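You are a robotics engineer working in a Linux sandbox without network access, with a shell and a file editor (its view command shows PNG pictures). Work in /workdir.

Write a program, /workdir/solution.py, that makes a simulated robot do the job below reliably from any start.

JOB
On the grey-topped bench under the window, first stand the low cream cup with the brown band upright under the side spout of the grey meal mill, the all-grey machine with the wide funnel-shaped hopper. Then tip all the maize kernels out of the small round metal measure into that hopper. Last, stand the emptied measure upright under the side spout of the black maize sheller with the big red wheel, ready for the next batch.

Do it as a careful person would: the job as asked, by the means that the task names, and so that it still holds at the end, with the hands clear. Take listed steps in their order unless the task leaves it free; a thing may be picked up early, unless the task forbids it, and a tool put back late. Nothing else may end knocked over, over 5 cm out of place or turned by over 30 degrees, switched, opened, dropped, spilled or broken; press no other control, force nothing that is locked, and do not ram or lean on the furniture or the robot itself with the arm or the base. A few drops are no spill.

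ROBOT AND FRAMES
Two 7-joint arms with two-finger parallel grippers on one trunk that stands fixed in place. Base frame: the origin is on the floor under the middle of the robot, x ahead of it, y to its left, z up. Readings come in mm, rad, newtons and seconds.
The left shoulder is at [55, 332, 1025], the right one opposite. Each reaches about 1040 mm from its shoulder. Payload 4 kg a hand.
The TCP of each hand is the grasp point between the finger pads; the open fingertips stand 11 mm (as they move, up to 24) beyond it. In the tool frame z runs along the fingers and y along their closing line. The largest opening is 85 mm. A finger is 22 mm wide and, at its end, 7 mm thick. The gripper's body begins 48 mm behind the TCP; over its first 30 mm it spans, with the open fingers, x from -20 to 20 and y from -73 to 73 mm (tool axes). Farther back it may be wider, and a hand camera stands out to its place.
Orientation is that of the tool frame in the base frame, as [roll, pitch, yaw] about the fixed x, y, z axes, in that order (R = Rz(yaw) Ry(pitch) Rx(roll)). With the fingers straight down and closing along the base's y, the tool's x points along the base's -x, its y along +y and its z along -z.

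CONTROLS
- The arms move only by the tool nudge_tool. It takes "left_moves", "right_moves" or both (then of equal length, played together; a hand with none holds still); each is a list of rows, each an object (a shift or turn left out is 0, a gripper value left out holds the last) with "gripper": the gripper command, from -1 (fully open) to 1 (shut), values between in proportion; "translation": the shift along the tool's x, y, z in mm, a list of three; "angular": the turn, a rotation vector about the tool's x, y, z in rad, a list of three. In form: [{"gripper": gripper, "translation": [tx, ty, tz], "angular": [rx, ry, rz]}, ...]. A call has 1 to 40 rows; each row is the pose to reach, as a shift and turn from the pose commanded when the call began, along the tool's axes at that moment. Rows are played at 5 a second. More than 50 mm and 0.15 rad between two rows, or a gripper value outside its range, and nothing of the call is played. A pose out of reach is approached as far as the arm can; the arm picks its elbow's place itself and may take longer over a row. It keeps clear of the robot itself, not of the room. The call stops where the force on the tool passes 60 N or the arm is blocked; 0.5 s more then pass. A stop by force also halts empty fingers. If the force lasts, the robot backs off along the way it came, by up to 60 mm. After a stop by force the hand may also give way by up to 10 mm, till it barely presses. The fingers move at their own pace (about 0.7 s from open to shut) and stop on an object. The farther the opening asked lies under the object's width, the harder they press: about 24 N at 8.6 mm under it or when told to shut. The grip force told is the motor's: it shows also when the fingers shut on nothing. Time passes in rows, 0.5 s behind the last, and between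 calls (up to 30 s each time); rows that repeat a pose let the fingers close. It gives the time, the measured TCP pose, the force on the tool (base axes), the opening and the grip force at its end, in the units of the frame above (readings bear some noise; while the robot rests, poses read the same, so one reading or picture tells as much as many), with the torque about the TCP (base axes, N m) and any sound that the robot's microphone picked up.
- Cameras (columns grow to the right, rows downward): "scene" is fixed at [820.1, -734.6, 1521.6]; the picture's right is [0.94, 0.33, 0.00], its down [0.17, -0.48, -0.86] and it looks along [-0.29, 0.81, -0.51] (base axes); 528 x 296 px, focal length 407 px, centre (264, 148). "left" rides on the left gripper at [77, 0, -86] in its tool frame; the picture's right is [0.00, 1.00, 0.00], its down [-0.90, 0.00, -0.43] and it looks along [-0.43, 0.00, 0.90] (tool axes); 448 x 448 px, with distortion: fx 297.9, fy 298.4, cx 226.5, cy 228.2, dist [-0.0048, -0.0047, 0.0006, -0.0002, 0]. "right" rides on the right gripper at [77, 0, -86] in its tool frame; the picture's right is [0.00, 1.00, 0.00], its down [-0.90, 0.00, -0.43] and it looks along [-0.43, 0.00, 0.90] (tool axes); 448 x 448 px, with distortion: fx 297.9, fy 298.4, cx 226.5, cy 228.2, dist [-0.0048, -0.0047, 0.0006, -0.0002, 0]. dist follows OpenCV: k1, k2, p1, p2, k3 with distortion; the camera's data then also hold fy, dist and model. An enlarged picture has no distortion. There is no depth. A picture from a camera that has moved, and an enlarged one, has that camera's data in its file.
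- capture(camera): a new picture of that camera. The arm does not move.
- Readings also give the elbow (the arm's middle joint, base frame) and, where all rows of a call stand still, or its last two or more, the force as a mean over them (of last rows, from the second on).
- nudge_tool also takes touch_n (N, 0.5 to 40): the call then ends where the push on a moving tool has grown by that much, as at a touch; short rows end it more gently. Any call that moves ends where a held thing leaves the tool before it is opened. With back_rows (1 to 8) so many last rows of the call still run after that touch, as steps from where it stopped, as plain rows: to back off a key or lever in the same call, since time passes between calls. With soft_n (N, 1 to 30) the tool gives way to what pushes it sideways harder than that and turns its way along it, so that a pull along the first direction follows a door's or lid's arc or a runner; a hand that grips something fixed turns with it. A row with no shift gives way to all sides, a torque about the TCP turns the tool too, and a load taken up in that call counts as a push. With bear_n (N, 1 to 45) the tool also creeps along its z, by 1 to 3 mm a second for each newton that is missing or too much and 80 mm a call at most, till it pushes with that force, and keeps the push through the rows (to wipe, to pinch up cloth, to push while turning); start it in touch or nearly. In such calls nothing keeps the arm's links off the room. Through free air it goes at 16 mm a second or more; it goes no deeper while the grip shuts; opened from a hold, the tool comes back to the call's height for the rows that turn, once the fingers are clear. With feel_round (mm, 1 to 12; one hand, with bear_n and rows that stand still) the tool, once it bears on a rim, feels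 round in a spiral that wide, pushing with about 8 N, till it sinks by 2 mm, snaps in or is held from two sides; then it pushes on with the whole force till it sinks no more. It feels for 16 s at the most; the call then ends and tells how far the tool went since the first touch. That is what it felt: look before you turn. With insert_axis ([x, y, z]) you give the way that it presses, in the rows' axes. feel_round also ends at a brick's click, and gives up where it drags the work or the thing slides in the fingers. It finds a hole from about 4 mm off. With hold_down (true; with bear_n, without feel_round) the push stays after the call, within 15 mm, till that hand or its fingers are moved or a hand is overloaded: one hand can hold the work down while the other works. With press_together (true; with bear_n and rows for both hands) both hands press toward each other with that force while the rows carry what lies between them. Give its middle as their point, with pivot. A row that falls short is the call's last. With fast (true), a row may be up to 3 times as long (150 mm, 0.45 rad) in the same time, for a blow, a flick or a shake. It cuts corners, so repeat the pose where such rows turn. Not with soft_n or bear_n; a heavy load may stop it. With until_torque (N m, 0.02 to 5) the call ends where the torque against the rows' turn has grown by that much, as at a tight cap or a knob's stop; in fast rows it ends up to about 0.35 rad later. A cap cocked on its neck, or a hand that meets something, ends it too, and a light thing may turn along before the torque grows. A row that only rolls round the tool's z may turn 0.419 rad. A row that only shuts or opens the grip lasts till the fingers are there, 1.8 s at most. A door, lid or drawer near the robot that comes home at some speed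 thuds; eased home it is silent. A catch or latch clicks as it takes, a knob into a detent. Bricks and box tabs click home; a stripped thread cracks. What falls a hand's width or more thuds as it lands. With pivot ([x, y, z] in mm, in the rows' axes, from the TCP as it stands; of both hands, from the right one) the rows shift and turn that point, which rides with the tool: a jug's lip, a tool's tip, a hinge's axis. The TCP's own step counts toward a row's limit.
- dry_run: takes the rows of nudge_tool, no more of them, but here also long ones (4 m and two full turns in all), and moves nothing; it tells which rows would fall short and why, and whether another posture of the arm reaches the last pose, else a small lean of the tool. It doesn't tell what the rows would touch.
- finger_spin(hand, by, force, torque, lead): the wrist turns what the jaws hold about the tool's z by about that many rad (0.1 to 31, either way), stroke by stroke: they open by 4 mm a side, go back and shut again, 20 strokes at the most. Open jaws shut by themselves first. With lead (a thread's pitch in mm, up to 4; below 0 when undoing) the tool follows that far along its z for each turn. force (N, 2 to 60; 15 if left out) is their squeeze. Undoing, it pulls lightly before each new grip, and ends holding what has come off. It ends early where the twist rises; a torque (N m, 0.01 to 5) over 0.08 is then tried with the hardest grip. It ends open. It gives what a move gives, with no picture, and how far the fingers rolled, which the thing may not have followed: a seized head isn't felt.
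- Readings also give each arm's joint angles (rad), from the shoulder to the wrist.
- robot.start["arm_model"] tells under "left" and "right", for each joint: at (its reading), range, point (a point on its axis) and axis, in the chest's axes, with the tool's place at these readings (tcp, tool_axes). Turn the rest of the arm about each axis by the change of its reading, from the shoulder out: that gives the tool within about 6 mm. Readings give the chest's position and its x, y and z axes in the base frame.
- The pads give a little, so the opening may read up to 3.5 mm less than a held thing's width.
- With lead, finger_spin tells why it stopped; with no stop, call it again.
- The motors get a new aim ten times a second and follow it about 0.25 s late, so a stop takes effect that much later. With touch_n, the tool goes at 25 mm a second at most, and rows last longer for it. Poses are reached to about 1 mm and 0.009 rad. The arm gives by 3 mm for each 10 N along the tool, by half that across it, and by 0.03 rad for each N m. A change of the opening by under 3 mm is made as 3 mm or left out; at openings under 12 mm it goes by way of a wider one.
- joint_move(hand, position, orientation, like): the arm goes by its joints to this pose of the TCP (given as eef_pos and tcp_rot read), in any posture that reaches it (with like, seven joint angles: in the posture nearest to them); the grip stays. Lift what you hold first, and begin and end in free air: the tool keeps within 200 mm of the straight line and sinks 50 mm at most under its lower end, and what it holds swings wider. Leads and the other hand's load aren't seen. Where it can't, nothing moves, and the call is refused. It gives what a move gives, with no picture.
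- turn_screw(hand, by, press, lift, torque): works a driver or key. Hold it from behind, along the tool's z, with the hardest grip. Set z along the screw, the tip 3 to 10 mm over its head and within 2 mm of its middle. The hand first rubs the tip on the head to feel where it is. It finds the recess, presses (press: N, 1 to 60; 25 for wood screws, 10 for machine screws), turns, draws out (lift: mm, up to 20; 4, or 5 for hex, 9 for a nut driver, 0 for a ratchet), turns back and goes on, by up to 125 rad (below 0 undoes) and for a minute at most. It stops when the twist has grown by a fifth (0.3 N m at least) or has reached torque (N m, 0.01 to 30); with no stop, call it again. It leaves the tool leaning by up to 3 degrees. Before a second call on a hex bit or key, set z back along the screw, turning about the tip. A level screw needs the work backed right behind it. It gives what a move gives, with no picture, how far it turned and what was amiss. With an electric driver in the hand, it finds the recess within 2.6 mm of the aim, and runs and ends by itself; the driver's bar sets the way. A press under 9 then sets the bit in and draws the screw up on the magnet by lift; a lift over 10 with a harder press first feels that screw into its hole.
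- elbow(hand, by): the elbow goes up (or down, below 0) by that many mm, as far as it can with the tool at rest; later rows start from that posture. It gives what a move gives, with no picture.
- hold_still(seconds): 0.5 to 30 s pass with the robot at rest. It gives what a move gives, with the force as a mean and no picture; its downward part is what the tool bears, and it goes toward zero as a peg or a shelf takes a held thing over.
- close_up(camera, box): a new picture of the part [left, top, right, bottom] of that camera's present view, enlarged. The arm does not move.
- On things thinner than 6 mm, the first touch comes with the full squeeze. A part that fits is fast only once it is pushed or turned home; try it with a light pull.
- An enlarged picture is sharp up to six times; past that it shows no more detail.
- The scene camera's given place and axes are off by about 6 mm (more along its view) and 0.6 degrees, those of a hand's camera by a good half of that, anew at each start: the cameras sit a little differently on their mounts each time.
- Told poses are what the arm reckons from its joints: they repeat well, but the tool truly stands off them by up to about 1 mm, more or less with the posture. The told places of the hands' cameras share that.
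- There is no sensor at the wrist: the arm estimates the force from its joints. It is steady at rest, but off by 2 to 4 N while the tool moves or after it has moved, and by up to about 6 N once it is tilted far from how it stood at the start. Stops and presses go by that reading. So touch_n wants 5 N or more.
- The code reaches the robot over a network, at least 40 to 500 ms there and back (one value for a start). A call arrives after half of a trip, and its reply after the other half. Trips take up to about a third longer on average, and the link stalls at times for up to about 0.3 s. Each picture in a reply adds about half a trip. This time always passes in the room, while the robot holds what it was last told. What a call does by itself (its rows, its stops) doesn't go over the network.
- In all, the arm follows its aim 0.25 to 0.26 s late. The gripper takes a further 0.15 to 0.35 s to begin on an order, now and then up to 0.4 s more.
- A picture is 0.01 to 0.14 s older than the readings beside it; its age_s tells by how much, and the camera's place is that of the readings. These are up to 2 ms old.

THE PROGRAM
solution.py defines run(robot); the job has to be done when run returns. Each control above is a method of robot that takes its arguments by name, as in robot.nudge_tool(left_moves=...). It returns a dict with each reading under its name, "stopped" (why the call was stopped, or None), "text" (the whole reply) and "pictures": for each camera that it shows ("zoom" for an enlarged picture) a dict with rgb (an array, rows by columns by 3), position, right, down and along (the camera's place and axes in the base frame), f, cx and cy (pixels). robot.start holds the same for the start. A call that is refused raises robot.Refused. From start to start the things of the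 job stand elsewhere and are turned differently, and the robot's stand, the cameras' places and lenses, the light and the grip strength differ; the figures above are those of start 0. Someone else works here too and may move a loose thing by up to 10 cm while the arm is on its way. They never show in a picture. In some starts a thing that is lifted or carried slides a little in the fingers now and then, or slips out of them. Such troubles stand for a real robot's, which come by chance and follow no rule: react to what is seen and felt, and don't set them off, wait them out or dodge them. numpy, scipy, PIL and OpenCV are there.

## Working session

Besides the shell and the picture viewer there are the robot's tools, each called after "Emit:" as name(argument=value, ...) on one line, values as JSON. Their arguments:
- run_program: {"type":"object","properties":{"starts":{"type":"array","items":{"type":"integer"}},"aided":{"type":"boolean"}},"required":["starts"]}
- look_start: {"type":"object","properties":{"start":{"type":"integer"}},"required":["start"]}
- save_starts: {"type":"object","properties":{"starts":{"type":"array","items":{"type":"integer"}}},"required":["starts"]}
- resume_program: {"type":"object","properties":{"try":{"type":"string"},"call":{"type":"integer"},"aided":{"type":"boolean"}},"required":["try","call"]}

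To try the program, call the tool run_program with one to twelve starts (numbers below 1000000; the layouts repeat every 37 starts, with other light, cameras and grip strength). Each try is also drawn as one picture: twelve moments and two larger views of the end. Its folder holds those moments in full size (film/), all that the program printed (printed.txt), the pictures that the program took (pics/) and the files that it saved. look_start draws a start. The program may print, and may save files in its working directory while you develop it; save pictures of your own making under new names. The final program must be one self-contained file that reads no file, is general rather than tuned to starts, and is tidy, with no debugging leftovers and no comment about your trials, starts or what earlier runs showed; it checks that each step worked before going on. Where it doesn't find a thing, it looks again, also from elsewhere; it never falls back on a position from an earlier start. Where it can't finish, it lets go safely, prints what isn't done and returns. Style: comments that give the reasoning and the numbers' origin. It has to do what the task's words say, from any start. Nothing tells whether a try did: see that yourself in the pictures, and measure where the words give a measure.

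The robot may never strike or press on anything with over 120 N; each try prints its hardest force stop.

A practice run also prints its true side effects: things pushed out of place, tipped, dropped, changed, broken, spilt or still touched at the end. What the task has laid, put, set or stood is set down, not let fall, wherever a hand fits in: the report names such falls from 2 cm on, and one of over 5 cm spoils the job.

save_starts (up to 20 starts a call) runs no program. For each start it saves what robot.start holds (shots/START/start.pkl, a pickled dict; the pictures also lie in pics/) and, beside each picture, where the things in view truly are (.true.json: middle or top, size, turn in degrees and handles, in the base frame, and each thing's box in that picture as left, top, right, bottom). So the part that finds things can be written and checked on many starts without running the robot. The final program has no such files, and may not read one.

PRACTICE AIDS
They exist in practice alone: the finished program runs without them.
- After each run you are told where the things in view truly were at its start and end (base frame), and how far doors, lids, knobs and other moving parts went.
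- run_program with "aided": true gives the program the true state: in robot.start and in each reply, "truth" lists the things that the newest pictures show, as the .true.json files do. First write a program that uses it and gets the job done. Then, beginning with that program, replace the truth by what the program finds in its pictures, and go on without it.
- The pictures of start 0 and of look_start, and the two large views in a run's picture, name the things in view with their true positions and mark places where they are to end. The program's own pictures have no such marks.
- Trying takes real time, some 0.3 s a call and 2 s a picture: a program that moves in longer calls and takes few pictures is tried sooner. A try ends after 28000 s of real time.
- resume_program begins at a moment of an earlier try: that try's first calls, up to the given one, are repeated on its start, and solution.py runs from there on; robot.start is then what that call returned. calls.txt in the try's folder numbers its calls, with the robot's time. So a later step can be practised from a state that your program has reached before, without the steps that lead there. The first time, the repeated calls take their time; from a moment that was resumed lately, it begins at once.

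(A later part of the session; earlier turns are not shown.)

View /workdir/dev/m.png

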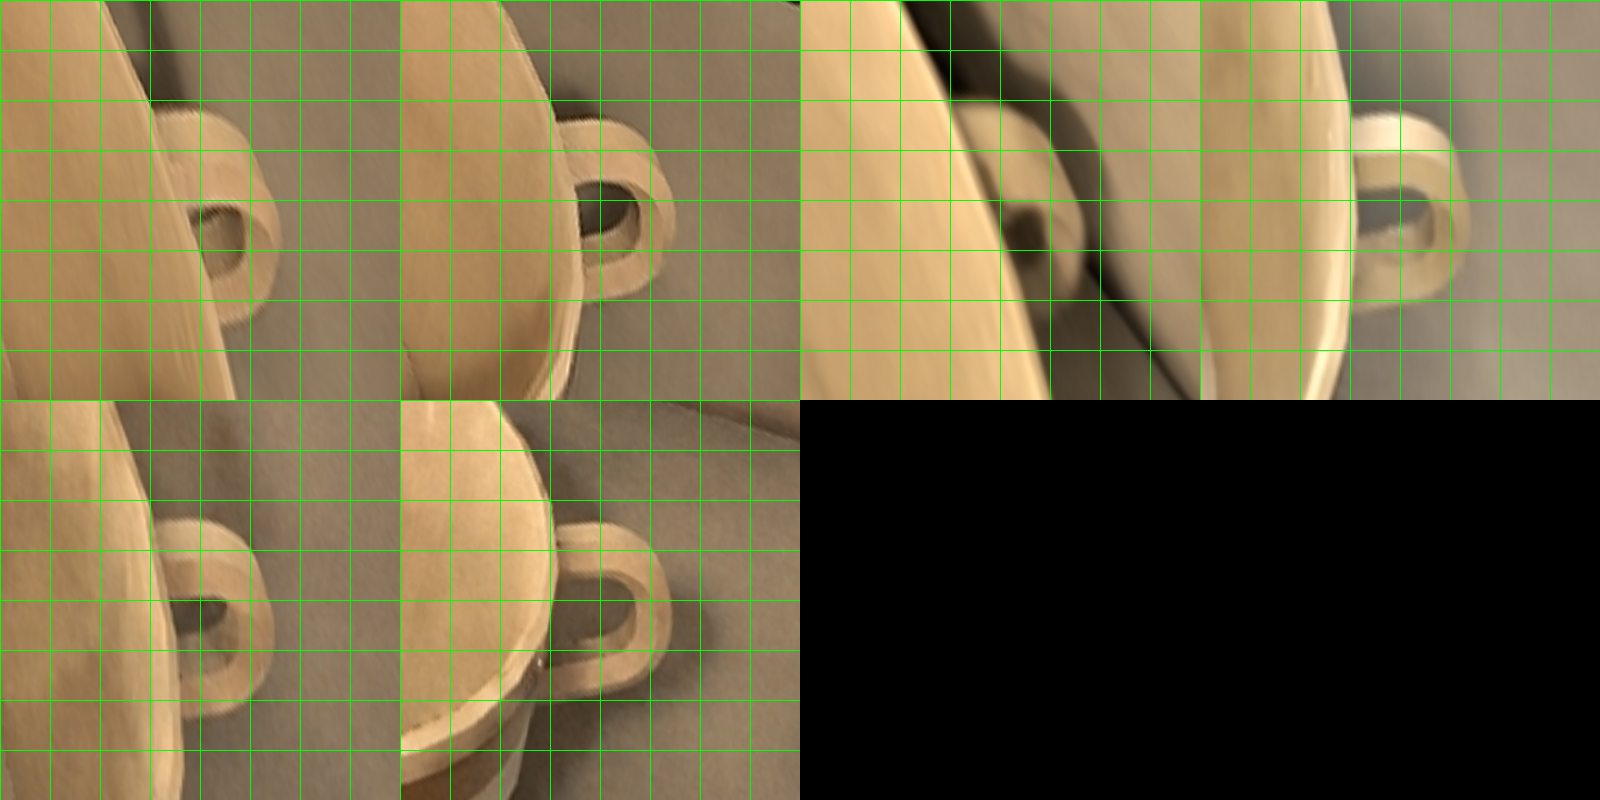

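```bash
cd /workdir/dev; wc -l src/*.py; cat src/a_head.py src/b_see.py
```

```text
  112 src/a_head.py
  210 src/b_see.py
  255 src/c_kin.py
  300 src/d_plan.py
   27 src/e_look.py
   97 src/x_aided.py
   23 src/x_survey.py
 1024 total
"""Cup under the meal mill's spout, kernels into its hopper, measure under the sheller's spout."""
from dataclasses import dataclass

import cv2
import numpy as np
from scipy import ndimage, optimize
from scipy.spatial.transform import Rotation

# ------------------------------------------------------------------------------------------------
# The things of the job. Lengths in mm, angles in rad. Sizes were measured in rectified pictures.
# "Bench axes": origin on the floor under the hopper's axis, u toward the wall, v along the bench
# toward the sheller, z up. Where these axes lie is found anew in the pictures at every start.
# ------------------------------------------------------------------------------------------------
BENCH_TOP, BENCH_FRONT, WALL = 800.0, -180.0, 420.0
HOPPER_RIM_Z, HOPPER_RADIUS = 1071.0, 64.0
MILL_SPOUT, SHELLER_SPOUT = (0.0, -118.0), (0.0, 250.0)

# What is fixed to the bench, as boxes (half sizes) and cylinders along an axis (radius, half length).
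SOLIDS = [
    # meal mill: hopper in three steps, body, grinding disc, column, foot, plate, spout, crank
    ('z', (0, 0, 1052), (65, 20)), ('z', (0, 0, 1022), (54, 12)), ('z', (0, 0, 1000), (36, 14)),
    ('u', (0, 0, 950), (37, 43)), ('v', (0, -40, 950), (50, 16)), ('z', (0, 0, 860), (24, 60)),
    ('z', (0, 0, 820), (37, 20)), ('box', (0, 0, 804), (56, 56, 9)),
    ('v', (0, -88, 932), (16, 34)), ('z', (0, -117, 921), (11, 12)),
    ('u', (-65, 0, 950), (16, 26)), ('box', (-85, 0, 895), (7, 11, 58)), ('u', (-130, 0, 840), (15, 42)),
    # maize sheller: body, inlet, wheel, legs, plate, spout, crank
    ('u', (0, 390, 965), (58, 50)), ('z', (0, 390, 1050), (38, 42)), ('u', (-52, 390, 965), (104, 10)),
    ('box', (0, 390, 860), (20, 50, 60)), ('box', (0, 390, 804), (56, 56, 9)),
    ('v', (0, 293, 950), (17, 45)), ('z', (0, 252, 936), (11, 12)),
    ('box', (-68, 390, 920), (8, 14, 60)), ('u', (-113, 390, 875), (15, 42)),
    # the third machine, beyond the sheller: bowl, body, spouts, crank
    ('z', (10, 820, 1090), (100, 50)), ('z', (10, 820, 930), (80, 130)), ('box', (10, 830, 890), (70, 180, 90)),
    ('box', (-110, 820, 880), (70, 30, 70)),
    # sausage filler: gear case, barrel, crank; last, the maize cobs by the wall
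    ('box', (-20, -300, 875), (58, 24, 77)), ('box', (-20, -420, 862), (52, 110, 62)),
    ('box', (-88, -300, 880), (12, 16, 52)), ('u', (-143, -300, 845), (15, 44)),
    ('box', (310, 402, 818), (76, 76, 19)),
]


@dataclass(frozen=True)
class Vessel:
    name: str
    radius: float       # of the rim, mid-wall
    height: float
    foot: float         # radius of the base
    flare: float        # outward lean of the wall under the rim
    spout: tuple        # where it is to stand, in bench axes


CUP = Vessel('cup', 46.0, 59.0, 24.0, 0.17, MILL_SPOUT)
MEASURE = Vessel('measure', 39.0, 70.0, 40.0, 0.0, SHELLER_SPOUT)
UP = np.array([0.0, 0.0, 1.0])


def unit(v):
    return v / np.linalg.norm(v, axis=-1, keepdims=True)


def turn(axis, angle):
    """Rotation matrices about axis 0, 1 or 2 for an array of angles."""
    angle = np.asarray(angle, float)
    i, j = (axis + 1) % 3, (axis + 2) % 3
    R = np.zeros(angle.shape + (3, 3))
    R[..., axis, axis] = 1
    R[..., i, i] = R[..., j, j] = np.cos(angle)
    R[..., j, i] = np.sin(angle)
    R[..., i, j] = -R[..., j, i]
    return R


def apply(R, v):
    return np.einsum('...ij,...j->...i', R, v)


def inverse(R):
    return np.swapaxes(R, -1, -2)


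def heading(angle):
    return np.stack([np.cos(angle), np.sin(angle), np.zeros_like(angle)], -1)


def wrap(angle):
    return (angle + np.pi) % (2 * np.pi) - np.pi


def around(count):
    return np.arange(count) * 2 * np.pi / count


@dataclass(frozen=True)
class Bench:
    """Where the bench axes lie in the base frame."""
    x: float
    y: float
    yaw: float

    def to_base(self, points):
        return np.asarray(points, float) @ turn(2, self.yaw).T + (self.x, self.y, 0)

    def from_base(self, points):
        return (np.asarray(points, float) - (self.x, self.y, 0)) @ turn(2, self.yaw)


@dataclass
class Placed:
    """A vessel standing on the bench: the middle of its base, and where its handle points."""
    vessel: Vessel
    foot: np.ndarray
    handle: float = None



# ------------------------------------------------------------------------------------------------
# Seeing. There is no depth, but the heights of all rims are known, so a rim is found by laying its
# circle over the picture and asking how well the picture's edges run along it.
# ------------------------------------------------------------------------------------------------
def sample(image, pixels):
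    """The image's values at pixels (..., 2); zero outside it."""
    flat = np.float32(pixels).reshape(-1, 2)
    rows = np.resize(flat, (len(flat) // 1024 + 1, 1024, 2))        # remap wants a picture-shaped map
    values = cv2.remap(image, rows, None, cv2.INTER_LINEAR)
    return values.reshape(-1, *image.shape[2:])[:len(flat)].reshape(pixels.shape[:-1] + image.shape[2:])


class View:
    """A picture and its camera; `error` is the camera's true shift and twist, in its own axes."""

    def __init__(self, picture, error=np.zeros(6)):
        told = np.array([picture[name] for name in ('right', 'down', 'along')]).T
        self.eye = picture['position'] + told @ error[:3]
        self.axes = told @ Rotation.from_rotvec(error[3:]).as_matrix()
        self.focal = np.array([picture['f'], picture.get('fy', picture['f'])])
        self.centre = np.array([picture['cx'], picture['cy']]) - 0.5
        self.dist = picture.get('dist', np.zeros(5))
        # Brightness, red over green, green over blue. In logarithms, shade leaves a surface's hue and
        # its edges' contrast alone; the offset calms the grain in the dark.
        r, g, b = np.log(np.float32(picture['rgb']) + 12).transpose(2, 0, 1)
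        self.colour = np.dstack([(r + g + b) / 3, r - g, g - b])
        self.clear = np.ones(r.shape, np.float32)
        self.fields = {}

    def project(self, points):
        local = np.float32(points - self.eye) @ np.float32(self.axes)
        depth = np.maximum(local[..., 2], 1)
        x, y = local[..., 0] / depth, local[..., 1] / depth
        k1, k2, p1, p2, k3 = np.float32(self.dist)
        rr = np.minimum(x * x + y * y, 2)
        gain = 1 + rr * (k1 + rr * (k2 + rr * k3))
        x, y = x * gain + 2 * p1 * x * y + p2 * (rr + 2 * x * x), y * gain + p1 * (rr + 2 * y * y) + 2 * p2 * x * y
        pixels = np.stack([x, y], -1) * np.float32(self.focal) + np.float32(self.centre)
        return np.where(local[..., 2:] > 1, np.clip(pixels, -9999, 9999), -9999)

    def at(self, image, points):
        return sample(image, self.project(points))

    def pixels_per_mm(self, point):
        return self.focal[0] / max((point - self.eye) @ self.axes[:, 2], 50)

    def hide_fingers(self, opening):
        """Leaves out what the hand's own fingers cover: their outline as read off its pictures."""
        finger = np.array([(-0.04, 0.07), (0.09, 0.07), (0.16, 0.29), (0.42, 0.31), (0.8, 0.6), (0.8, 1), (-0.04, 1)])
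        for side in (1, -1):
            outline = (finger + opening / np.array([238, 1400])) * (side, 1)
            cv2.fillPoly(self.clear, [np.int32(outline * self.focal + self.centre)], 0)

    def hide_machines(self, bench, fixtures):
        """Leaves out whatever of the machines stands higher than the vessels' rims."""
        height, width = self.clear.shape
        rows, columns = np.mgrid[0:height:4, 0:width:4] + 1.5
        rays = np.dstack([(np.dstack([columns, rows]) - self.centre) / self.focal, np.ones_like(rows)]) @ self.axes.T
        reach = (np.arange(880, 1150, 8) - self.eye[2]) / np.minimum(rays[..., 2:], -1e-3)
        points = bench.from_base(self.eye + rays[:, :, None] * reach[..., None])
        free = (fixtures.distance(points) > 0) | (reach < 0) | (points[..., 0] > WALL - 10)
        self.clear *= cv2.resize(np.float32(free.all(-1)), (width, height))

    def edges(self, blur):
        """Per pixel the edge's direction, as a doubled angle, with a length that saturates at 1."""
        if blur not in self.fields:
            smooth = cv2.GaussianBlur(self.colour * np.float32([1, 2, 2]), (0, 0), 0.7)
            dx, dy = (cv2.Sobel(smooth, -1, *order, scale=1 / 8) for order in ((1, 0), (0, 1)))
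            tensor = np.dstack([(dx * dx - dy * dy).sum(2), (2 * dx * dy).sum(2), (dx * dx + dy * dy).sum(2)])
            # A slope of 3.5 % per pixel counts half: more than the grain, less than the faintest rim.
            field = tensor[..., :2] / (tensor[..., 2:] + 0.035 ** 2)
            self.fields[blur] = cv2.GaussianBlur(field * self.clear[..., None], (0, 0), blur)
        return self.fields[blur]

    def along(self, curve, blur):
        """How well edges run along curves (..., points, 3): 1 if all the way, about 0 in clutter."""
        pixels = self.project(curve)
        tx, ty = np.moveaxis(unit(np.diff(pixels, axis=-2) + 1e-6), -1, 0)
        field = sample(self.edges(blur), (pixels[..., 1:, :] + pixels[..., :-1, :]) / 2)
        return (field[..., 0] * (ty * ty - tx * tx) - field[..., 1] * 2 * tx * ty).mean(-1)


def circle(radius, pieces=32):
    """A closed level polygon round the origin whose sides' middles lie at this radius."""
    return heading(np.linspace(0, 2 * np.pi, pieces + 1)) * radius / np.cos(np.pi / pieces)


def grid(xs, ys, z):
    return np.stack(np.broadcast_arrays(xs[:, None], ys, z), -1)


def peaks(places, score, count):
    """The places (rows, columns, 3) at the score's highest local maxima."""
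    top = score == ndimage.maximum_filter(score, 9)
    return places[top][np.argsort(-score[top])[:count]]


def climb(score, middle, spread, rounds=12, count=400):
    """The parameters near `middle` with the best score, by sampling round the best so far."""
    random = np.random.default_rng(0)
    middle, cover = np.array(middle, float), np.diag(np.square(spread, dtype=float))
    for _ in range(rounds):
        tries = random.multivariate_normal(middle, cover, count)
        best = tries[np.argsort(-score(tries))[:count // 10]]
        # The spread is taken about the old middle, so it doesn't shrink while the best still drift.
        cover = 0.7 * (best - middle).T @ (best - middle) / len(best) + 0.3 * cover
        middle = best.mean(0)
    return middle


def lengthwise(u):
    return np.linspace((u, -300, BENCH_TOP), (u, 620, BENCH_TOP), 33)


# Edges that tell where the bench lies, in bench axes, and how much each counts.
HOPPER_RIM = circle(HOPPER_RADIUS - 1) + UP * HOPPER_RIM_Z
INLET_RIM = circle(35) + (0, 390, 1092)
LANDMARKS = np.array([HOPPER_RIM, INLET_RIM] + [lengthwise(u) for u in (BENCH_FRONT, 20, 220)])
LANDMARK_WEIGHTS = np.array([2, 0.8, 0.7, 0.5, 0.5])        # the last two are the seams between the planks
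RED_WHEEL = circle(95)[:, [2, 0, 1]] + (-52, 390, 965)
RED_CASE = grid(np.array([-50, -20, 10]), np.array([-300]), 920.0)[:, 0]     # the sausage filler's


def laid(points, poses):
    """Points in bench axes, in the base frame for each of the bench's poses (x, y, yaw)."""
    flat = points.reshape(-1, 3) @ inverse(turn(2, poses[:, 2])) + (poses[:, :3] * (1, 1, 0))[:, None]
    return flat.reshape(-1, *points.shape)


def rough_bench(view):
    """The bench's place from one far view, and how sure that is.

    Every circle that might be the hopper's rim is tried with every turn of the bench about it.
    """
    steps = np.arange(-1200, 1200, 6.0)
    places = grid(steps, steps, HOPPER_RIM_Z)
    rims = peaks(places, view.along(places[:, :, None] + circle(HOPPER_RADIUS - 1, 20), 0.8), 12)
    poses = np.array([(x, y, yaw) for x, y, _ in rims for yaw in around(360)])
    # Paint has red over green 0.35 or more above its green over blue, the floor's tiles 0.15 at most.
    paint = cv2.dilate(np.clip((view.colour[..., 1] - view.colour[..., 2] - 0.15) / 0.2, 0, 1), np.ones((3, 3)))
    reddish = np.clip((view.colour[..., 1] - 0.15) / 0.15, 0, 1)
    score = view.along(laid(LANDMARKS, poses), 1.5) @ LANDMARK_WEIGHTS
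    for image, points, weight in ((paint, RED_WHEEL, 1), (paint, RED_CASE, 0.5),
                                  (reddish, lengthwise(BENCH_FRONT - 80), 0.5),
                                  (reddish, lengthwise(BENCH_FRONT + 40), -0.5)):
        score += weight * view.at(image, laid(points, poses)).mean(-1)
    return Bench(*poses[score.argmax()]), score.max()


def fine_bench(views, bench):
    """The bench's place and the hand camera's error, from views with the hand turned differently.

    The camera's error turns with the hand and the bench doesn't, which tells the two apart.
    Also returns how well the hopper's rim and the sheller's inlet then fit.
    """
    usual = np.array([3, 3, 5, 0.005, 0.005, 0.005])        # the camera's error, as stated for the robot

    def fits(tries, blur):
        points, total = laid(LANDMARKS, tries), 0
        for view in views:
            shift, twist = (tries[:, None, None, k:k + 3] @ view.axes.T for k in (3, 6))
            total += view.along(points - shift - np.cross(twist, points - view.eye), blur) / len(views)
        return total

    best = np.r_[bench.x, bench.y, bench.yaw, np.zeros(6)]
    for blur, spread in ((4, np.r_[18, 18, 0.02, usual]), (2, np.r_[4, 4, 0.007, usual / 2]),
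                         (0.8, np.r_[2, 2, 0.004, usual / 3])):
        best = climb(lambda t: fits(t, blur) @ LANDMARK_WEIGHTS - 0.01 * np.square(t[:, 3:] / usual).sum(1),
                     best, spread)
    return Bench(*best[:3]), best[3:], fits(best[None], 0.8)[0, :2].min()


def rim_fit(view, rims, blur):
    """How well rims (..., points, 3) fit, judged by their visible part if that is half or more."""
    return view.along(rims, blur) / np.maximum(view.at(view.clear, rims).mean(-1), 0.5)


def tint(view, rim):
    """How the colour inside a rim differs from that of the bench round it."""
    middle = rim.mean(0)
    colours = []
    for scales in ((0.85, 0.6, 0.35), (1.5, 1.8)):
        points = np.concatenate([middle + (rim - middle) * scale for scale in scales])
        points = points[view.at(view.clear, points) > 0.9]
        colours.append(np.median(view.at(view.colour, points), 0) if len(points) > 8 else np.full(3, np.nan))
    return colours[0] - colours[1]


def looks_like(vessel, brighter, redder, yellower):
    """The cup is cream inside and about as bright as the bench; the measure is a dark well."""
    if vessel is CUP:
        return brighter > -0.6 and 0.04 < yellower < 0.35 and redder < 0.2
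    return brighter < -0.15 and (brighter < -0.6 or not 0.06 < yellower < 0.2)


def find_vessel(view, vessel, places):
    """Where among the places (a grid on the bench) the vessel stands, with its rim's fit; or None."""
    rim = circle(vessel.radius) + UP * vessel.height
    # The blur spans the grid's step, and then the rim's thickness.
    scale = view.pixels_per_mm(places.mean((0, 1)))
    coarse, fine = np.clip([1.6 * scale, 0.9 * scale], 0.7, 4)
    found = []
    for place in peaks(places, rim_fit(view, places[:, :, None] + rim[::2] * (0.986, 0.986, 1), coarse), 5):
        shift = climb(lambda t: rim_fit(view, place + rim + (t * (1, 1, 0))[:, None], fine), (0, 0, 0), (2, 2, 0), 4, 100)
        foot = place + shift
        if looks_like(vessel, *tint(view, foot + rim)):
            found.append((float(rim_fit(view, foot + rim, fine)), foot))
    return max(found, key=lambda pair: pair[0], default=(0, None))
```

```bash
cd /workdir/dev; cat src/c_kin.py src/d_plan.py
```

```text
# ------------------------------------------------------------------------------------------------
# Arm model and clearance
# ------------------------------------------------------------------------------------------------
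class Chain:
    """Kinematics of one arm, for many postures at once."""

    def __init__(self, start, hand):
        model = start['arm_model'][hand]
        points, axes = np.array(model['point'] + [model['tcp']]), np.array(model['axis'])
        tool = np.array(model['tool_axes']).T
        # Turned back to all-zero readings the arm stands straight up; its axes are then z, y, z, ...
        for i in range(7):
            back = Rotation.from_rotvec(-model['at'][i] * unit(axes[i])).as_matrix()
            points[i + 1:] = (points[i + 1:] - points[i]) @ back.T + points[i]
            axes[i + 1:] = axes[i + 1:] @ back.T
            tool = back @ tool
        self.origin = points[0] + start['chest position']
        self.links = np.diff(points, axis=0)
        self.sign = np.sign(axes.sum(1))
        self.tool = np.round(tool)
        self.low, self.high = np.array(model['range']).T
        self.shoulder = self.origin + UP * self.links[0, 2]

    def frames(self, q):
        """Places (n, 8, 3) and axes (n, 8, 3, 3) of the seven joints and the tool."""
        q = np.atleast_2d(q) * self.sign
        P, F = np.empty((len(q), 8, 3)), np.empty((len(q), 8, 3, 3))
        P[:, 0], R = self.origin, np.eye(3)
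        for i in range(7):
            F[:, i] = R = R @ turn(1 if i % 2 else 2, q[:, i])
            P[:, i + 1] = P[:, i] + R @ self.links[i]
        F[:, 7] = R @ self.tool
        return P, F

    def pose(self, q):
        P, F = self.frames(q)
        return (P[0, 7], F[0, 7]) if np.ndim(q) == 1 else (P[:, 7], F[:, 7])

    def axes(self, F):
        return np.stack([F[:, i, :, 1 if i % 2 else 2] * self.sign[i] for i in range(7)], 1)

    def slack(self, q):
        """Angle left to the nearest joint's end."""
        return np.minimum(q - self.low, self.high - q).min(-1)

    def solve(self, q, pos, rot, rounds=5):
        """The postures next to q that have these tool poses (Newton), and whether they got there."""
        q = np.atleast_2d(q).copy()
        for last in [False] * rounds + [True]:
            P, F = self.frames(q)
            twist = np.cross(F[:, 7], rot, axis=-2).sum(-1) / 2
            # 300 mm, the hand's length, weighs a shift against a turn.
            error = np.concatenate([(pos - P[:, 7]) / 300, twist], 1)
            if last:
                return q, (np.abs(error).max(1) < 0.003) & ((F[:, 7] * rot).sum((1, 2)) > 2.9)
            axes = self.axes(F)
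            J = np.concatenate([np.cross(axes, P[:, 7:] - P[:, :7]) / 300, axes], 2)
            step = apply(J, np.linalg.solve(inverse(J) @ J + 1e-4 * np.eye(6), error[..., None])[..., 0])
            q += step / np.maximum(1, np.abs(step).max(1, keepdims=True) / 0.4)

    def level(self, q, up):
        """The postures next to q in which the tool's vector `up` points straight up."""
        q = np.atleast_2d(q).copy()
        for _ in range(5):
            F = self.frames(q)[1]
            now = F[:, 7] @ up
            J = np.cross(self.axes(F), now[:, None])
            step = apply(J, np.linalg.solve(inverse(J) @ J + 1e-3 * np.eye(3), (UP - now)[..., None])[..., 0])
            q += step / np.maximum(1, np.abs(step).max(1, keepdims=True) / 0.5)
        return q

    def postures(self, pos, rot, swivels=np.radians([-100, -75, -50, -25, 0, 25, 50, 75, 100])):
        """Postures for the tool poses, with the elbow swung by each swivel from straight up.

        Returns them with the index of their pose. The closed form leaves out the links' small
        side offsets; solve() puts them back in.
        """
        upper, fore, hand = self.links[1:, 2].reshape(3, 2).sum(1)
        reach = pos - rot[:, :, 2] * hand - self.shoulder
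        span = np.linalg.norm(reach, axis=1)
        usable = np.flatnonzero((span < upper + fore - 3) & (span > 250))
        index, swivel, shoulder, wrist = (a.ravel() for a in np.meshgrid(usable, swivels, (1, -1), (1, -1)))
        reach, span = reach[index], span[index, None]
        side = unit(np.cross(reach, UP))
        along = (upper ** 2 - fore ** 2 + span ** 2) / (2 * span)
        out = np.cos(swivel)[:, None] * np.cross(side, unit(reach)) + np.sin(swivel)[:, None] * side
        elbow = along * unit(reach) + np.sqrt(upper ** 2 - along ** 2) * out

        def aim(v, branch):
            return np.arctan2(branch * v[:, 1], branch * v[:, 0]), branch * np.arccos(np.clip(v[:, 2], -1, 1))

        q1, q2 = aim(elbow / upper, shoulder)
        R = turn(2, q1) @ turn(1, q2)
        q3, q4 = aim(apply(inverse(R), (reach - elbow) / fore), 1)
        M = inverse(R @ turn(2, q3) @ turn(1, q4)) @ rot[index] @ self.tool.T
        q5, q6 = aim(M[:, :, 2], wrist)
        q7 = np.arctan2(wrist * M[:, 2, 1], -wrist * M[:, 2, 0])
        q = np.stack([q1, q2, q3, q4, q5, q6, q7], 1) * self.sign
        keep = self.slack(q) > 0
        q, reached = self.solve(q[keep], pos[index[keep]], rot[index[keep]], 3)
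        good = reached & (self.slack(q) > JOINT_SLACK)
        return q[good], index[keep][good]


JOINT_SLACK = 0.08      # kept from the joints' ends: a joint move lands within 0.03 rad of its posture
HANDLE_RADIUS = 18.0
OPENING = 34.0          # the fingers pass a wall with 15 mm to spare on each side

# Balls that cover the arm: (frame, x, y, z, radius). Frames 1 to 4 ride on the links, 7 is the tool.
ARM_BALLS = np.array(
    [(1, 0, 0, 0, 72), (1, 0, 0, 70, 66), (1, 0, 0, 140, 58), (1, 0, 0, 210, 56), (2, 0, 0, 70, 58),
     (2, 0, 0, 140, 68), (2, 0, 0, 210, 76), (3, 0, 0, 70, 64), (3, 0, 0, 140, 54), (3, 0, 0, 200, 50),
     (4, 0, 0, 50, 54), (4, 0, 0, 106, 62), (7, 0, 0, -265, 52)]
    + [(7, 0, 0, z, 42) for z in (-225, -190, -155, -122)]
    + [(7, 0, 0, -80, 28), (7, -42, 0, -108, 28), (7, 82, 0, -105, 24), (7, 55, 0, -115, 18)]
    + [(7, 58, y, -160, 28) for y in (-30, 0, 30)]
    + [(7, 0, side * y, z, r) for side in (-1, 1)
       for y, z, r in ((30, -85, 22), (52, -75, 21), (38, -48, 21), (27, -22, 18), (20, -2, 12), (20, 13, 12))],
    float)


def solid_distance(points, kind, middle, size):
    offset = np.abs(points - np.float32(middle))
    if kind == 'box':
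        beyond = offset - np.float32(size)
    else:
        axis = 'uvz'.index(kind)
        radial = np.hypot(offset[..., axis - 1], offset[..., axis - 2])
        beyond = np.stack([radial - size[0], offset[..., axis] - size[1]], -1)
    return np.sqrt((np.maximum(beyond, 0) ** 2).sum(-1)) + np.minimum(beyond.max(-1), 0)


class Fixtures:
    """Distance to the machines and the wall, looked up in a 10 mm grid in bench axes."""
    CORNER, STEP, SHAPE = np.array([-330, -680, 780]), 10, (77, 180, 52)

    def __init__(self):
        points = np.float32(np.stack(np.indices(self.SHAPE), -1) * self.STEP + self.CORNER)
        self.grid = WALL - points[..., 0]
        for solid in SOLIDS:
            self.grid = np.minimum(self.grid, solid_distance(points, *solid))

    def distance(self, points):
        cells = (points.reshape(-1, 3) - self.CORNER) / self.STEP
        return ndimage.map_coordinates(self.grid, cells.T, order=1, mode='nearest').reshape(points.shape[:-1])


def handle_middle(handle):
    """The cup's handle is a loop under the rim that reaches 78 mm from the axis."""
    return heading(handle) * 62 + UP * 36


def vessel_balls(vessel, handle=None):
    """Balls (x, y, z, radius) that cover a vessel standing at the origin."""
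    ring = heading(around(8))
    balls = [np.c_[ring * (r - 12) + UP * z, np.full(8, 15)]
             for r, z in ((vessel.radius, vessel.height - 13), (vessel.foot, 15))]
    if handle is not None:
        balls.append([(*handle_middle(handle), HANDLE_RADIUS)])
    return np.concatenate(balls)


@dataclass
class Hold:
    """How a vessel sits in the hand: the middle of its base and its axes, in tool axes."""
    vessel: Vessel
    foot: np.ndarray
    axes: np.ndarray
    handle: float = None

    def tool_pose(self, foot, axes):
        """The tool's poses that give the vessel these poses."""
        rot = axes @ self.axes.T
        return foot - rot @ self.foot, rot

    def balls(self):
        balls = vessel_balls(self.vessel, self.handle)
        return np.c_[balls[:, :3] @ self.axes.T + self.foot, balls[:, 3]]


class Space:
    """What one arm has to keep clear of at the moment."""

    def __init__(self, chain, fixtures, bench, loose, other_arm, hold=None):
        self.chain, self.fixtures, self.bench, self.hold = chain, fixtures, bench, hold
        self.loose, self.other_arm = loose, other_arm
        self.balls = ARM_BALLS
        if hold is not None:
            carried = hold.balls()
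            self.balls = np.r_[ARM_BALLS, np.c_[np.full(len(carried), 7), carried]]
            fingers = (self.balls[:, 3] > -30) & (np.arange(len(self.balls)) < len(ARM_BALLS))
            fingers &= self.balls[:, 0] == 7
            self.balls[fingers, 2] -= 12 * np.sign(self.balls[fingers, 2])      # shut on the wall

    def gap(self, q, standing=False):
        """The least clearance of each posture. With `standing`, the held vessel may be on the bench."""
        P, F = self.chain.frames(q)
        frame, radius = self.balls[:, 0].astype(int), self.balls[:, 4]
        points = np.empty((len(P), len(frame), 3))
        for k in set(frame):
            points[:, frame == k] = P[:, k, None] + self.balls[frame == k, 1:4] @ inverse(F[:, k])
        local = self.bench.from_base(points)
        top = np.hypot(np.maximum(BENCH_FRONT - local[..., 0], 0), np.maximum(local[..., 2] - BENCH_TOP, 0))
        # The bench's height is known exactly, so a vessel may be carried low: 11 mm up counts as close,
        # 17 mm as well clear.
        held = np.s_[len(ARM_BALLS):]
        top[:, held] = np.inf if standing else radius[held] + 5 * (top[:, held] - radius[held] - 10)
        gaps = np.minimum(top, self.fixtures.distance(local))
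        for thing in self.loose:
            vessel = thing.vessel
            middle = thing.foot + UP * vessel.height / 2
            gaps = np.minimum(gaps, solid_distance(points, 'z', middle, (vessel.radius + 3, vessel.height / 2)))
            if thing.handle is not None:
                middle = thing.foot + handle_middle(thing.handle)
                gaps = np.minimum(gaps, np.linalg.norm(points - middle, axis=-1) - HANDLE_RADIUS)
        # The robot itself: the plate that bears the arms, the post on it, both arms' feet, the other arm.
        moving = points[:, 3:]
        own = np.minimum(solid_distance(moving, 'box', (45, 0, 700), (128, 462, 42)),
                         solid_distance(moving, 'z', (-45, 0, 1400), (35, 700)))
        own = np.minimum(own, solid_distance(np.abs(moving), 'z', (60, 330, 900), (65, 190)))
        squares = ((moving ** 2).sum(-1)[..., None] + (self.other_arm[:, :3] ** 2).sum(-1)
                   - 2 * moving @ self.other_arm[:, :3].T)
        own = np.minimum(own, (np.sqrt(np.maximum(squares, 0)) - self.other_arm[:, 3]).min(-1))
        upper_arm = np.linalg.norm(points[:, 12:] - points[:, 2, None], axis=-1) - 90
        own[:, 9:] = np.minimum(own[:, 9:], upper_arm)
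        gaps[:, 3:] = np.minimum(gaps[:, 3:], own)
        return (gaps - radius).min(1)


def parked_balls(chain, q):
    """A few generous balls (x, y, z, radius) over an arm at rest, its hand and camera included."""
    P, F = chain.frames(q)
    links = [(*(P[0, int(k)] + F[0, int(k)] @ (x, y, z)), r + 10) for k, x, y, z, r in ARM_BALLS[:13]]
    hand = [(*(P[0, 7] + F[0, 7] @ (x, 0, z)), r) for x, z, r in ((15, -180, 95), (20, -100, 100), (0, -30, 85))]
    return np.array(links + hand)


def pinch(vessel, lean, side):
    """The hold with one finger inside the rim and one outside.

    Both vessels are too wide to be taken across. The fingers point along the vessel's x, `lean` away
    from straight down with the camera on top, and close across the wall on its +y or -y `side`.
    """
    rot = turn(0, -side * vessel.flare) @ turn(1, -lean) @ np.diag([1.0, -1, -1])
    # The shut fingertip is 24 mm beyond the TCP and 22 mm wide. Its lower corner goes 24 mm under the
    # rim, which gives the pads a long lever against the vessel's weight; less with a flat hand, whose
    # pads would otherwise span too much of the curved wall. What they span is centred on the pinch.
    depth = np.interp(lean, np.radians([45, 65]), [24, 17])
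    corner = np.array([-11.0, 0, 24])
    behind, ahead = depth * np.tan(lean), 22 * np.cos(lean)
    on_wall = turn(0, -side * vessel.flare) @ ((behind - ahead) / 2, 0, -depth)
    pos = on_wall + (0, side * (vessel.radius - 2), vessel.height) - rot @ corner
    return Hold(vessel, -rot.T @ pos, rot.T)


# ------------------------------------------------------------------------------------------------
# Planning. The arms reach between and over the machines and the robot doesn't keep its links off
# the room, so whole postures are planned and then played as short joint moves.
# ------------------------------------------------------------------------------------------------
LEVER = np.array([900, 900, 550, 600, 300, 320, 130.0])     # mm that the hand moves per rad of each joint
LEAST_GAP = 6.0         # the balls are some 5 to 10 mm fatter than the arm, so this still leaves room
WIDE_GAP = 35.0         # kept on the way, wherever the ends of a move allow it
LIFT = 18.0             # off the bench, yet under both spouts (110 and 125 mm over it)
LEANS = np.radians([20, 35, 48, 56, 63, 70])


def stride(a, b):
    return np.linalg.norm((b - a) * LEVER, axis=-1)


class Route:
    """Finds a way between two postures (RRT-Connect, then shortened); a held vessel stays level."""

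    def __init__(self, space, start, goal, wide):
        self.space, self.chain, self.start, self.goal, self.wide = space, space.chain, start, goal, wide
        self.up = None if space.hold is None else space.hold.axes[:, 2]
        self.ends = self.chain.pose(np.array([start, goal]))[0]
        self.end_gaps = space.gap(np.array([start, goal]))
        self.random = np.random.default_rng(0)

    def free_run(self, q):
        """For lines (..., steps, 7) of finely spaced postures: how many of each are free from its start."""
        flat = q.reshape(-1, 7)
        # Near its ends a way can't be much freer than they are; from there the margin grows.
        away = np.linalg.norm(self.chain.pose(flat)[0][:, None] - self.ends, axis=-1)
        need = np.minimum(self.wide, (self.end_gaps - 2 + self.wide / 250 * np.maximum(away - 40, 0)).min(1))
        free = ((self.space.gap(flat) >= need) & (self.chain.slack(flat) > JOINT_SLACK / 2)).reshape(q.shape[:-1])
        free[..., 1:] &= stride(q[..., :-1, :], q[..., 1:, :]) < 60
        free[..., 0] = True
        return np.cumprod(free, -1).sum(-1)

    def toward(self, a, b):
        """The postures from a toward b as far as they are free, and whether they get there."""
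        q = np.linspace(a, b, int(stride(a, b) / 14) + 2)
        if self.up is not None:
            q = self.chain.level(q, self.up)
        count = self.free_run(q)
        return q[:count], count == len(q)

    def spokes(self, node):
        """Straight tool moves on from a node, level or rising: these find the way out of a slot."""
        flat = heading(around(8) + self.random.uniform(0, 1))
        directions = np.r_[flat, unit(flat + 0.4 * UP), unit(flat + 1.2 * UP), UP[None]]
        pos, rot = self.chain.pose(node[-1])
        lines = [np.tile(node[-1], (len(directions), 1))]
        for distance in range(10, 220, 10):
            lines.append(self.chain.solve(lines[-1], pos + distance * directions, rot, 1)[0])
        lines = np.stack(lines, 1)
        counts = self.free_run(lines)
        if self.up is not None:
            counts = np.minimum(counts, np.cumprod(self.chain.pose(lines.reshape(-1, 7))[1][:, 2].dot(self.up)
                                                   .reshape(len(lines), -1) > 0.999, 1).sum(1))
        return [np.r_[node, lines[k, 1:counts[k] * 5 // 6]] for k in np.argsort(-counts)[:10] if counts[k] > 3]

    def search(self, rounds=200):
        way, there = self.toward(self.start, self.goal)
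        if there:
            return way
        # A node is the whole way to it from its tree's root.
        trees = [[root[None]] + self.spokes(root[None]) for root in (self.start, self.goal)]

        def grow(tree, target):
            nearest = tree[(stride(np.array([node[-1] for node in tree]), target)
                            * self.random.uniform(1, 1.5, len(tree))).argmin()]
            way, there = self.toward(nearest[-1], target)
            way = way if there else way[:max(1, len(way) * 3 // 4)]
            node = np.r_[nearest, way[1:]]
            if len(way) > 2:
                tree.append(node)
            return node, there

        for k in range(rounds):
            tree, other = trees[k % 2], trees[1 - k % 2]
            if k % 10 in (4, 5):
                tree += self.spokes(tree[self.random.integers(len(tree))])
            if k % 4 < 2:
                first = tree[self.random.integers(len(tree))]
            else:
                share = self.random.uniform(-0.1, 1.1)
                target = self.start + share * (self.goal - self.start) + self.random.normal(0, 0.2 + k / rounds, 7)
                first, _ = grow(tree, np.clip(target, self.chain.low + 0.15, self.chain.high - 0.15))
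            second, there = grow(other, first[-1])
            if there:
                way = np.r_[first, second[-2::-1]]
                return self.shorten(way[::-1] if k % 2 else way)
        return None

    def shorten(self, way):
        for _ in range(70):
            i, j = np.sort(self.random.choice(len(way), 2, replace=False))
            cut, there = self.toward(way[i], way[j])
            if there and stride(cut[:-1], cut[1:]).sum() < stride(way[i:j], way[i + 1:j + 1]).sum() - 1:
                way = np.r_[way[:i], cut, way[j + 1:]]
        return way

    def waypoints(self, way):
        """Few postures such that straight joint moves between them stay free and close to the way."""
        gaps, picked, i = self.space.gap(way), [], 0
        while i < len(way) - 1:
            reach = np.flatnonzero(np.abs(way[i:] - way[i]).max(1) > 0.7)
            j = max(i + 1, i + reach[0] - 1 if len(reach) else len(way) - 1)
            while j > i + 1:
                straight = np.linspace(way[i], way[j], j - i + 1)
                level = self.up is None or (self.chain.pose(straight)[1] @ self.up)[:, 2].min() > np.cos(0.08)
                if level and self.space.gap(straight).min() > 0.85 * min(gaps[i:j + 1].min(), self.wide) - 0.5:
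                    break
                j = i + max(1, (j - i) * 3 // 4)
            picked.append(way[j])
            i = j
        return picked


def find_route(space, start, goal):
    for wide in (WIDE_GAP, WIDE_GAP * 0.6, WIDE_GAP * 0.35):
        route = Route(space, start, goal, wide)
        way = route.search()
        if way is not None:
            return route.waypoints(way)
    return None


def comfort(chain, q):
    """A bonus, in mm of clearance, for postures in which the arm can follow small corrections."""
    elbow_height = chain.frames(q)[0][:, 3, 2]
    return -(40 * np.maximum(0.3 - chain.slack(q), 0) + 30 * np.maximum(0.55 - q[:, 3], 0)
             + 0.03 * np.maximum(1150 - elbow_height, 0))


def lead(rot):
    """From a pinch to where the fingers are out of the vessel: back along them, and a little steeper.

    It rises by 38 mm, 14 more than the fingers reach in.
    """
    back = 0.2 * UP - rot[..., :, 2]
    return back * 38 / back[..., 2:]


@dataclass
class Options:
    """Postures for one step, with the least clearance along that step and a value for each."""
    q: np.ndarray
    gap: np.ndarray
    value: np.ndarray
    detail: np.ndarray

    @classmethod
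    def rate(cls, chain, q, gap, detail, bonus=0.0):
        value = 1.6 * np.minimum(gap, 18) + 0.3 * np.clip(gap - 18, 0, 25) + comfort(chain, q) + bonus
        keep = gap >= LEAST_GAP
        return cls(q[keep], gap[keep], value[keep], detail[keep])

    def ranked(self, start, count=3):
        """Indices of the best few, a long way from `start` counted against each."""
        return unlike(self.value - effort(start, self.q), self.q, count)


def effort(a, b):
    """What a move between postures costs, in mm of clearance."""
    change = np.abs(a - b)
    return 2.5 * change.max(-1) + 0.8 * change.sum(-1)


def unlike(worth, q, count):
    """Indices of the postures of most worth, each well apart from those before it."""
    picked = []
    while len(picked) < count and np.isfinite(worth).any():
        picked.append(worth.argmax())
        worth = np.where(np.abs(q - q[worth.argmax()]).max(1) < 0.45, -np.inf, worth)
    return picked


def pinch_options(empty, laden, hold, foot, yaws=around(72)):
    """Postures for holding a vessel that stands at `foot`; their detail is the vessel's yaw.

    Each is checked with the hand drawn back out of the vessel and with the vessel lifted.
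    """
    chain = empty.chain
    pos, rot = hold.tool_pose(foot, turn(2, yaws))
    q, index = chain.postures(pos, rot)
    gap = np.where(q[:, 3] > 0.25, empty.gap(q), -np.inf) if len(q) else np.zeros(0)
    keep = gap >= LEAST_GAP
    q, index, gap = q[keep], index[keep], gap[keep]
    if len(q):
        pos, rot = pos[index], rot[index]
        gap = np.minimum(gap, laden.gap(q, standing=True))
        for space, shift in ((empty, lead(rot) / 2), (empty, lead(rot)), (laden, LIFT * UP)):
            moved, reached = chain.solve(q, pos + shift, rot, 4)
            there = space.gap(moved, standing=True)
            gap = np.where(reached & (chain.slack(moved) > JOINT_SLACK), np.minimum(gap, there), -np.inf)
    return Options.rate(chain, q, gap, yaws[index])


TILTS = np.radians([0, 22, 44, 62, 74, 84, 93, 102, 111, 120, 129])


def pour_pose(hold, hopper, style, tilt):
    """Tool poses in a pour. A style is (lip's place on the rim, direction, swing per tilt, extra height)."""
    lip, direction, swing, extra = style.T
    direction = direction + swing * (tilt - np.pi / 2)
    axes = turn(2, direction) @ turn(1, tilt) @ turn(2, -lip)
    # The lip stays 20 mm short of the hopper's axis, as the kernels fly on by about that much. It is as
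    # low as the measure's base allows, which hangs under it until the measure lies flat.
    height = 17 + extra + MEASURE.height * max(np.cos(tilt), -0.1) + 10 * (tilt < 1)
    target = hopper - 20 * heading(direction) + height[:, None] * UP
    return hold.tool_pose(target - apply(axes, MEASURE.radius * heading(lip) + MEASURE.height * UP), axes)


def follow_pour(chain, hold, hopper, style, q, tilts):
    """The postures at these tilts, each from the one before, and whether the arm can follow."""
    steps, good = [], np.ones(len(q), bool)
    for tilt in tilts:
        moved, reached = chain.solve(q, *pour_pose(hold, hopper, style, tilt), 4)
        good &= reached & (chain.slack(moved) > JOINT_SLACK) & (moved[:, 3] > 0.3) & (np.abs(moved - q).max(1) < 0.7)
        steps.append(q := moved)
    return np.stack(steps, 1), good


def pour_options(space, hopper):
    """Postures from which the held measure can be poured; their detail is the pour's style."""
    chain, hold = space.chain, space.hold
    # The lip lies on the side away from the fingers, so no kernel can lodge on them.
    away = np.sign((hold.axes.T @ hold.foot)[1])
    styles = np.array([(away * lip, direction, away * swing, extra) for lip in np.radians([35, 55, 75])
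                       for direction in around(18) for swing in (0, -0.5) for extra in (0, 12)])
    q, index = chain.postures(*pour_pose(hold, hopper, styles, TILTS[-1]), np.radians([-70, -35, 0, 35, 70]))
    keep = space.gap(q) >= LEAST_GAP if len(q) else index
    q, styles = q[keep], styles[index[keep]]
    steps, good = follow_pour(chain, hold, hopper, styles, q, TILTS[::-1])
    steps, styles = steps[good], styles[good]
    if not len(steps):
        return Options(steps[:, 0], *np.zeros((3, 0)))
    flat = steps.reshape(-1, 7)
    gap = space.gap(flat).reshape(len(steps), -1).min(1)
    bonus = (comfort(chain, flat).reshape(len(steps), -1).min(1) - 0.4 * styles[:, 3]
             - 2 * np.abs(np.diff(steps, axis=1)).max(2).sum(1))
    return Options.rate(chain, steps[:, -1], gap, styles, bonus)


@dataclass
class Plan:
    hand: str
    hold: Hold
    pick: np.ndarray
    stops: list         # the postures to which the vessel is then carried
    gap: float
    value: float


def plans_for(hand, start, space_with, thing, goal, hopper=None):
    """Ways for one arm to take `thing`, pour it out (if a hopper is given) and stand it at `goal`."""
    empty, plans = space_with(None), []
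    for lean in LEANS:
        for side in (1, -1):
            hold = pinch(thing.vessel, lean, side)
            laden = space_with(hold)
            yaws = around(72)
            if thing.handle is not None:
                # The outer finger and the hand behind it need this arc of the rim free of the handle.
                from_pinch = wrap(side * (thing.handle - yaws) - np.pi / 2)
                yaws = yaws[(from_pinch < -0.9) | (from_pinch > 1.2)]
            picks = pinch_options(empty, laden, hold, thing.foot, yaws)
            places = pinch_options(empty, laden, hold, goal) if len(picks.q) else picks
            if not len(places.q):
                continue
            if hopper is None:
                stops = places
                worth = places.value - effort(picks.q[:, None], places.q)
                if thing.handle is not None:
                    handles = goal + handle_middle(thing.handle - picks.detail[:, None] + places.detail)
                    room = empty.fixtures.distance(empty.bench.from_base(handles)) - HANDLE_RADIUS
                    worth = np.where(room < LEAST_GAP + 3, -np.inf, worth + np.minimum(room - 18, 0))
            else:
                stops = pour_options(laden, hopper)
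                if not len(stops.q):
                    continue
                onward = places.value - effort(stops.q[:, None], places.q)
                worth = stops.value + onward.max(1) - effort(picks.q[:, None], stops.q)
            # Around 50 degrees the pads lie deep on the wall and the hand is still clear of the spouts.
            total = picks.value - effort(start, picks.q) / 2 + worth.max(1) - 12 * abs(lean - 0.9)
            for i in unlike(total, picks.q, 2):
                j = worth[i].argmax()
                k = j if hopper is None else onward[j].argmax()
                handle = None if thing.handle is None else thing.handle - picks.detail[i]
                stages = ([] if hopper is None else [stops.q[j]]) + [shifted(empty.chain, places.q[k], LIFT * UP)]
                plans.append(Plan(hand, Hold(hold.vessel, hold.foot, hold.axes, handle), picks.q[i], stages,
                                  min(picks.gap[i], stops.gap[j], places.gap[k]), total[i]))
    return plans


def shifted(chain, q, shift):
    """The posture next to q with the tool moved by `shift`."""
    pos, rot = chain.pose(q)
    return chain.solve(q, pos + shift, rot)[0][0]
```

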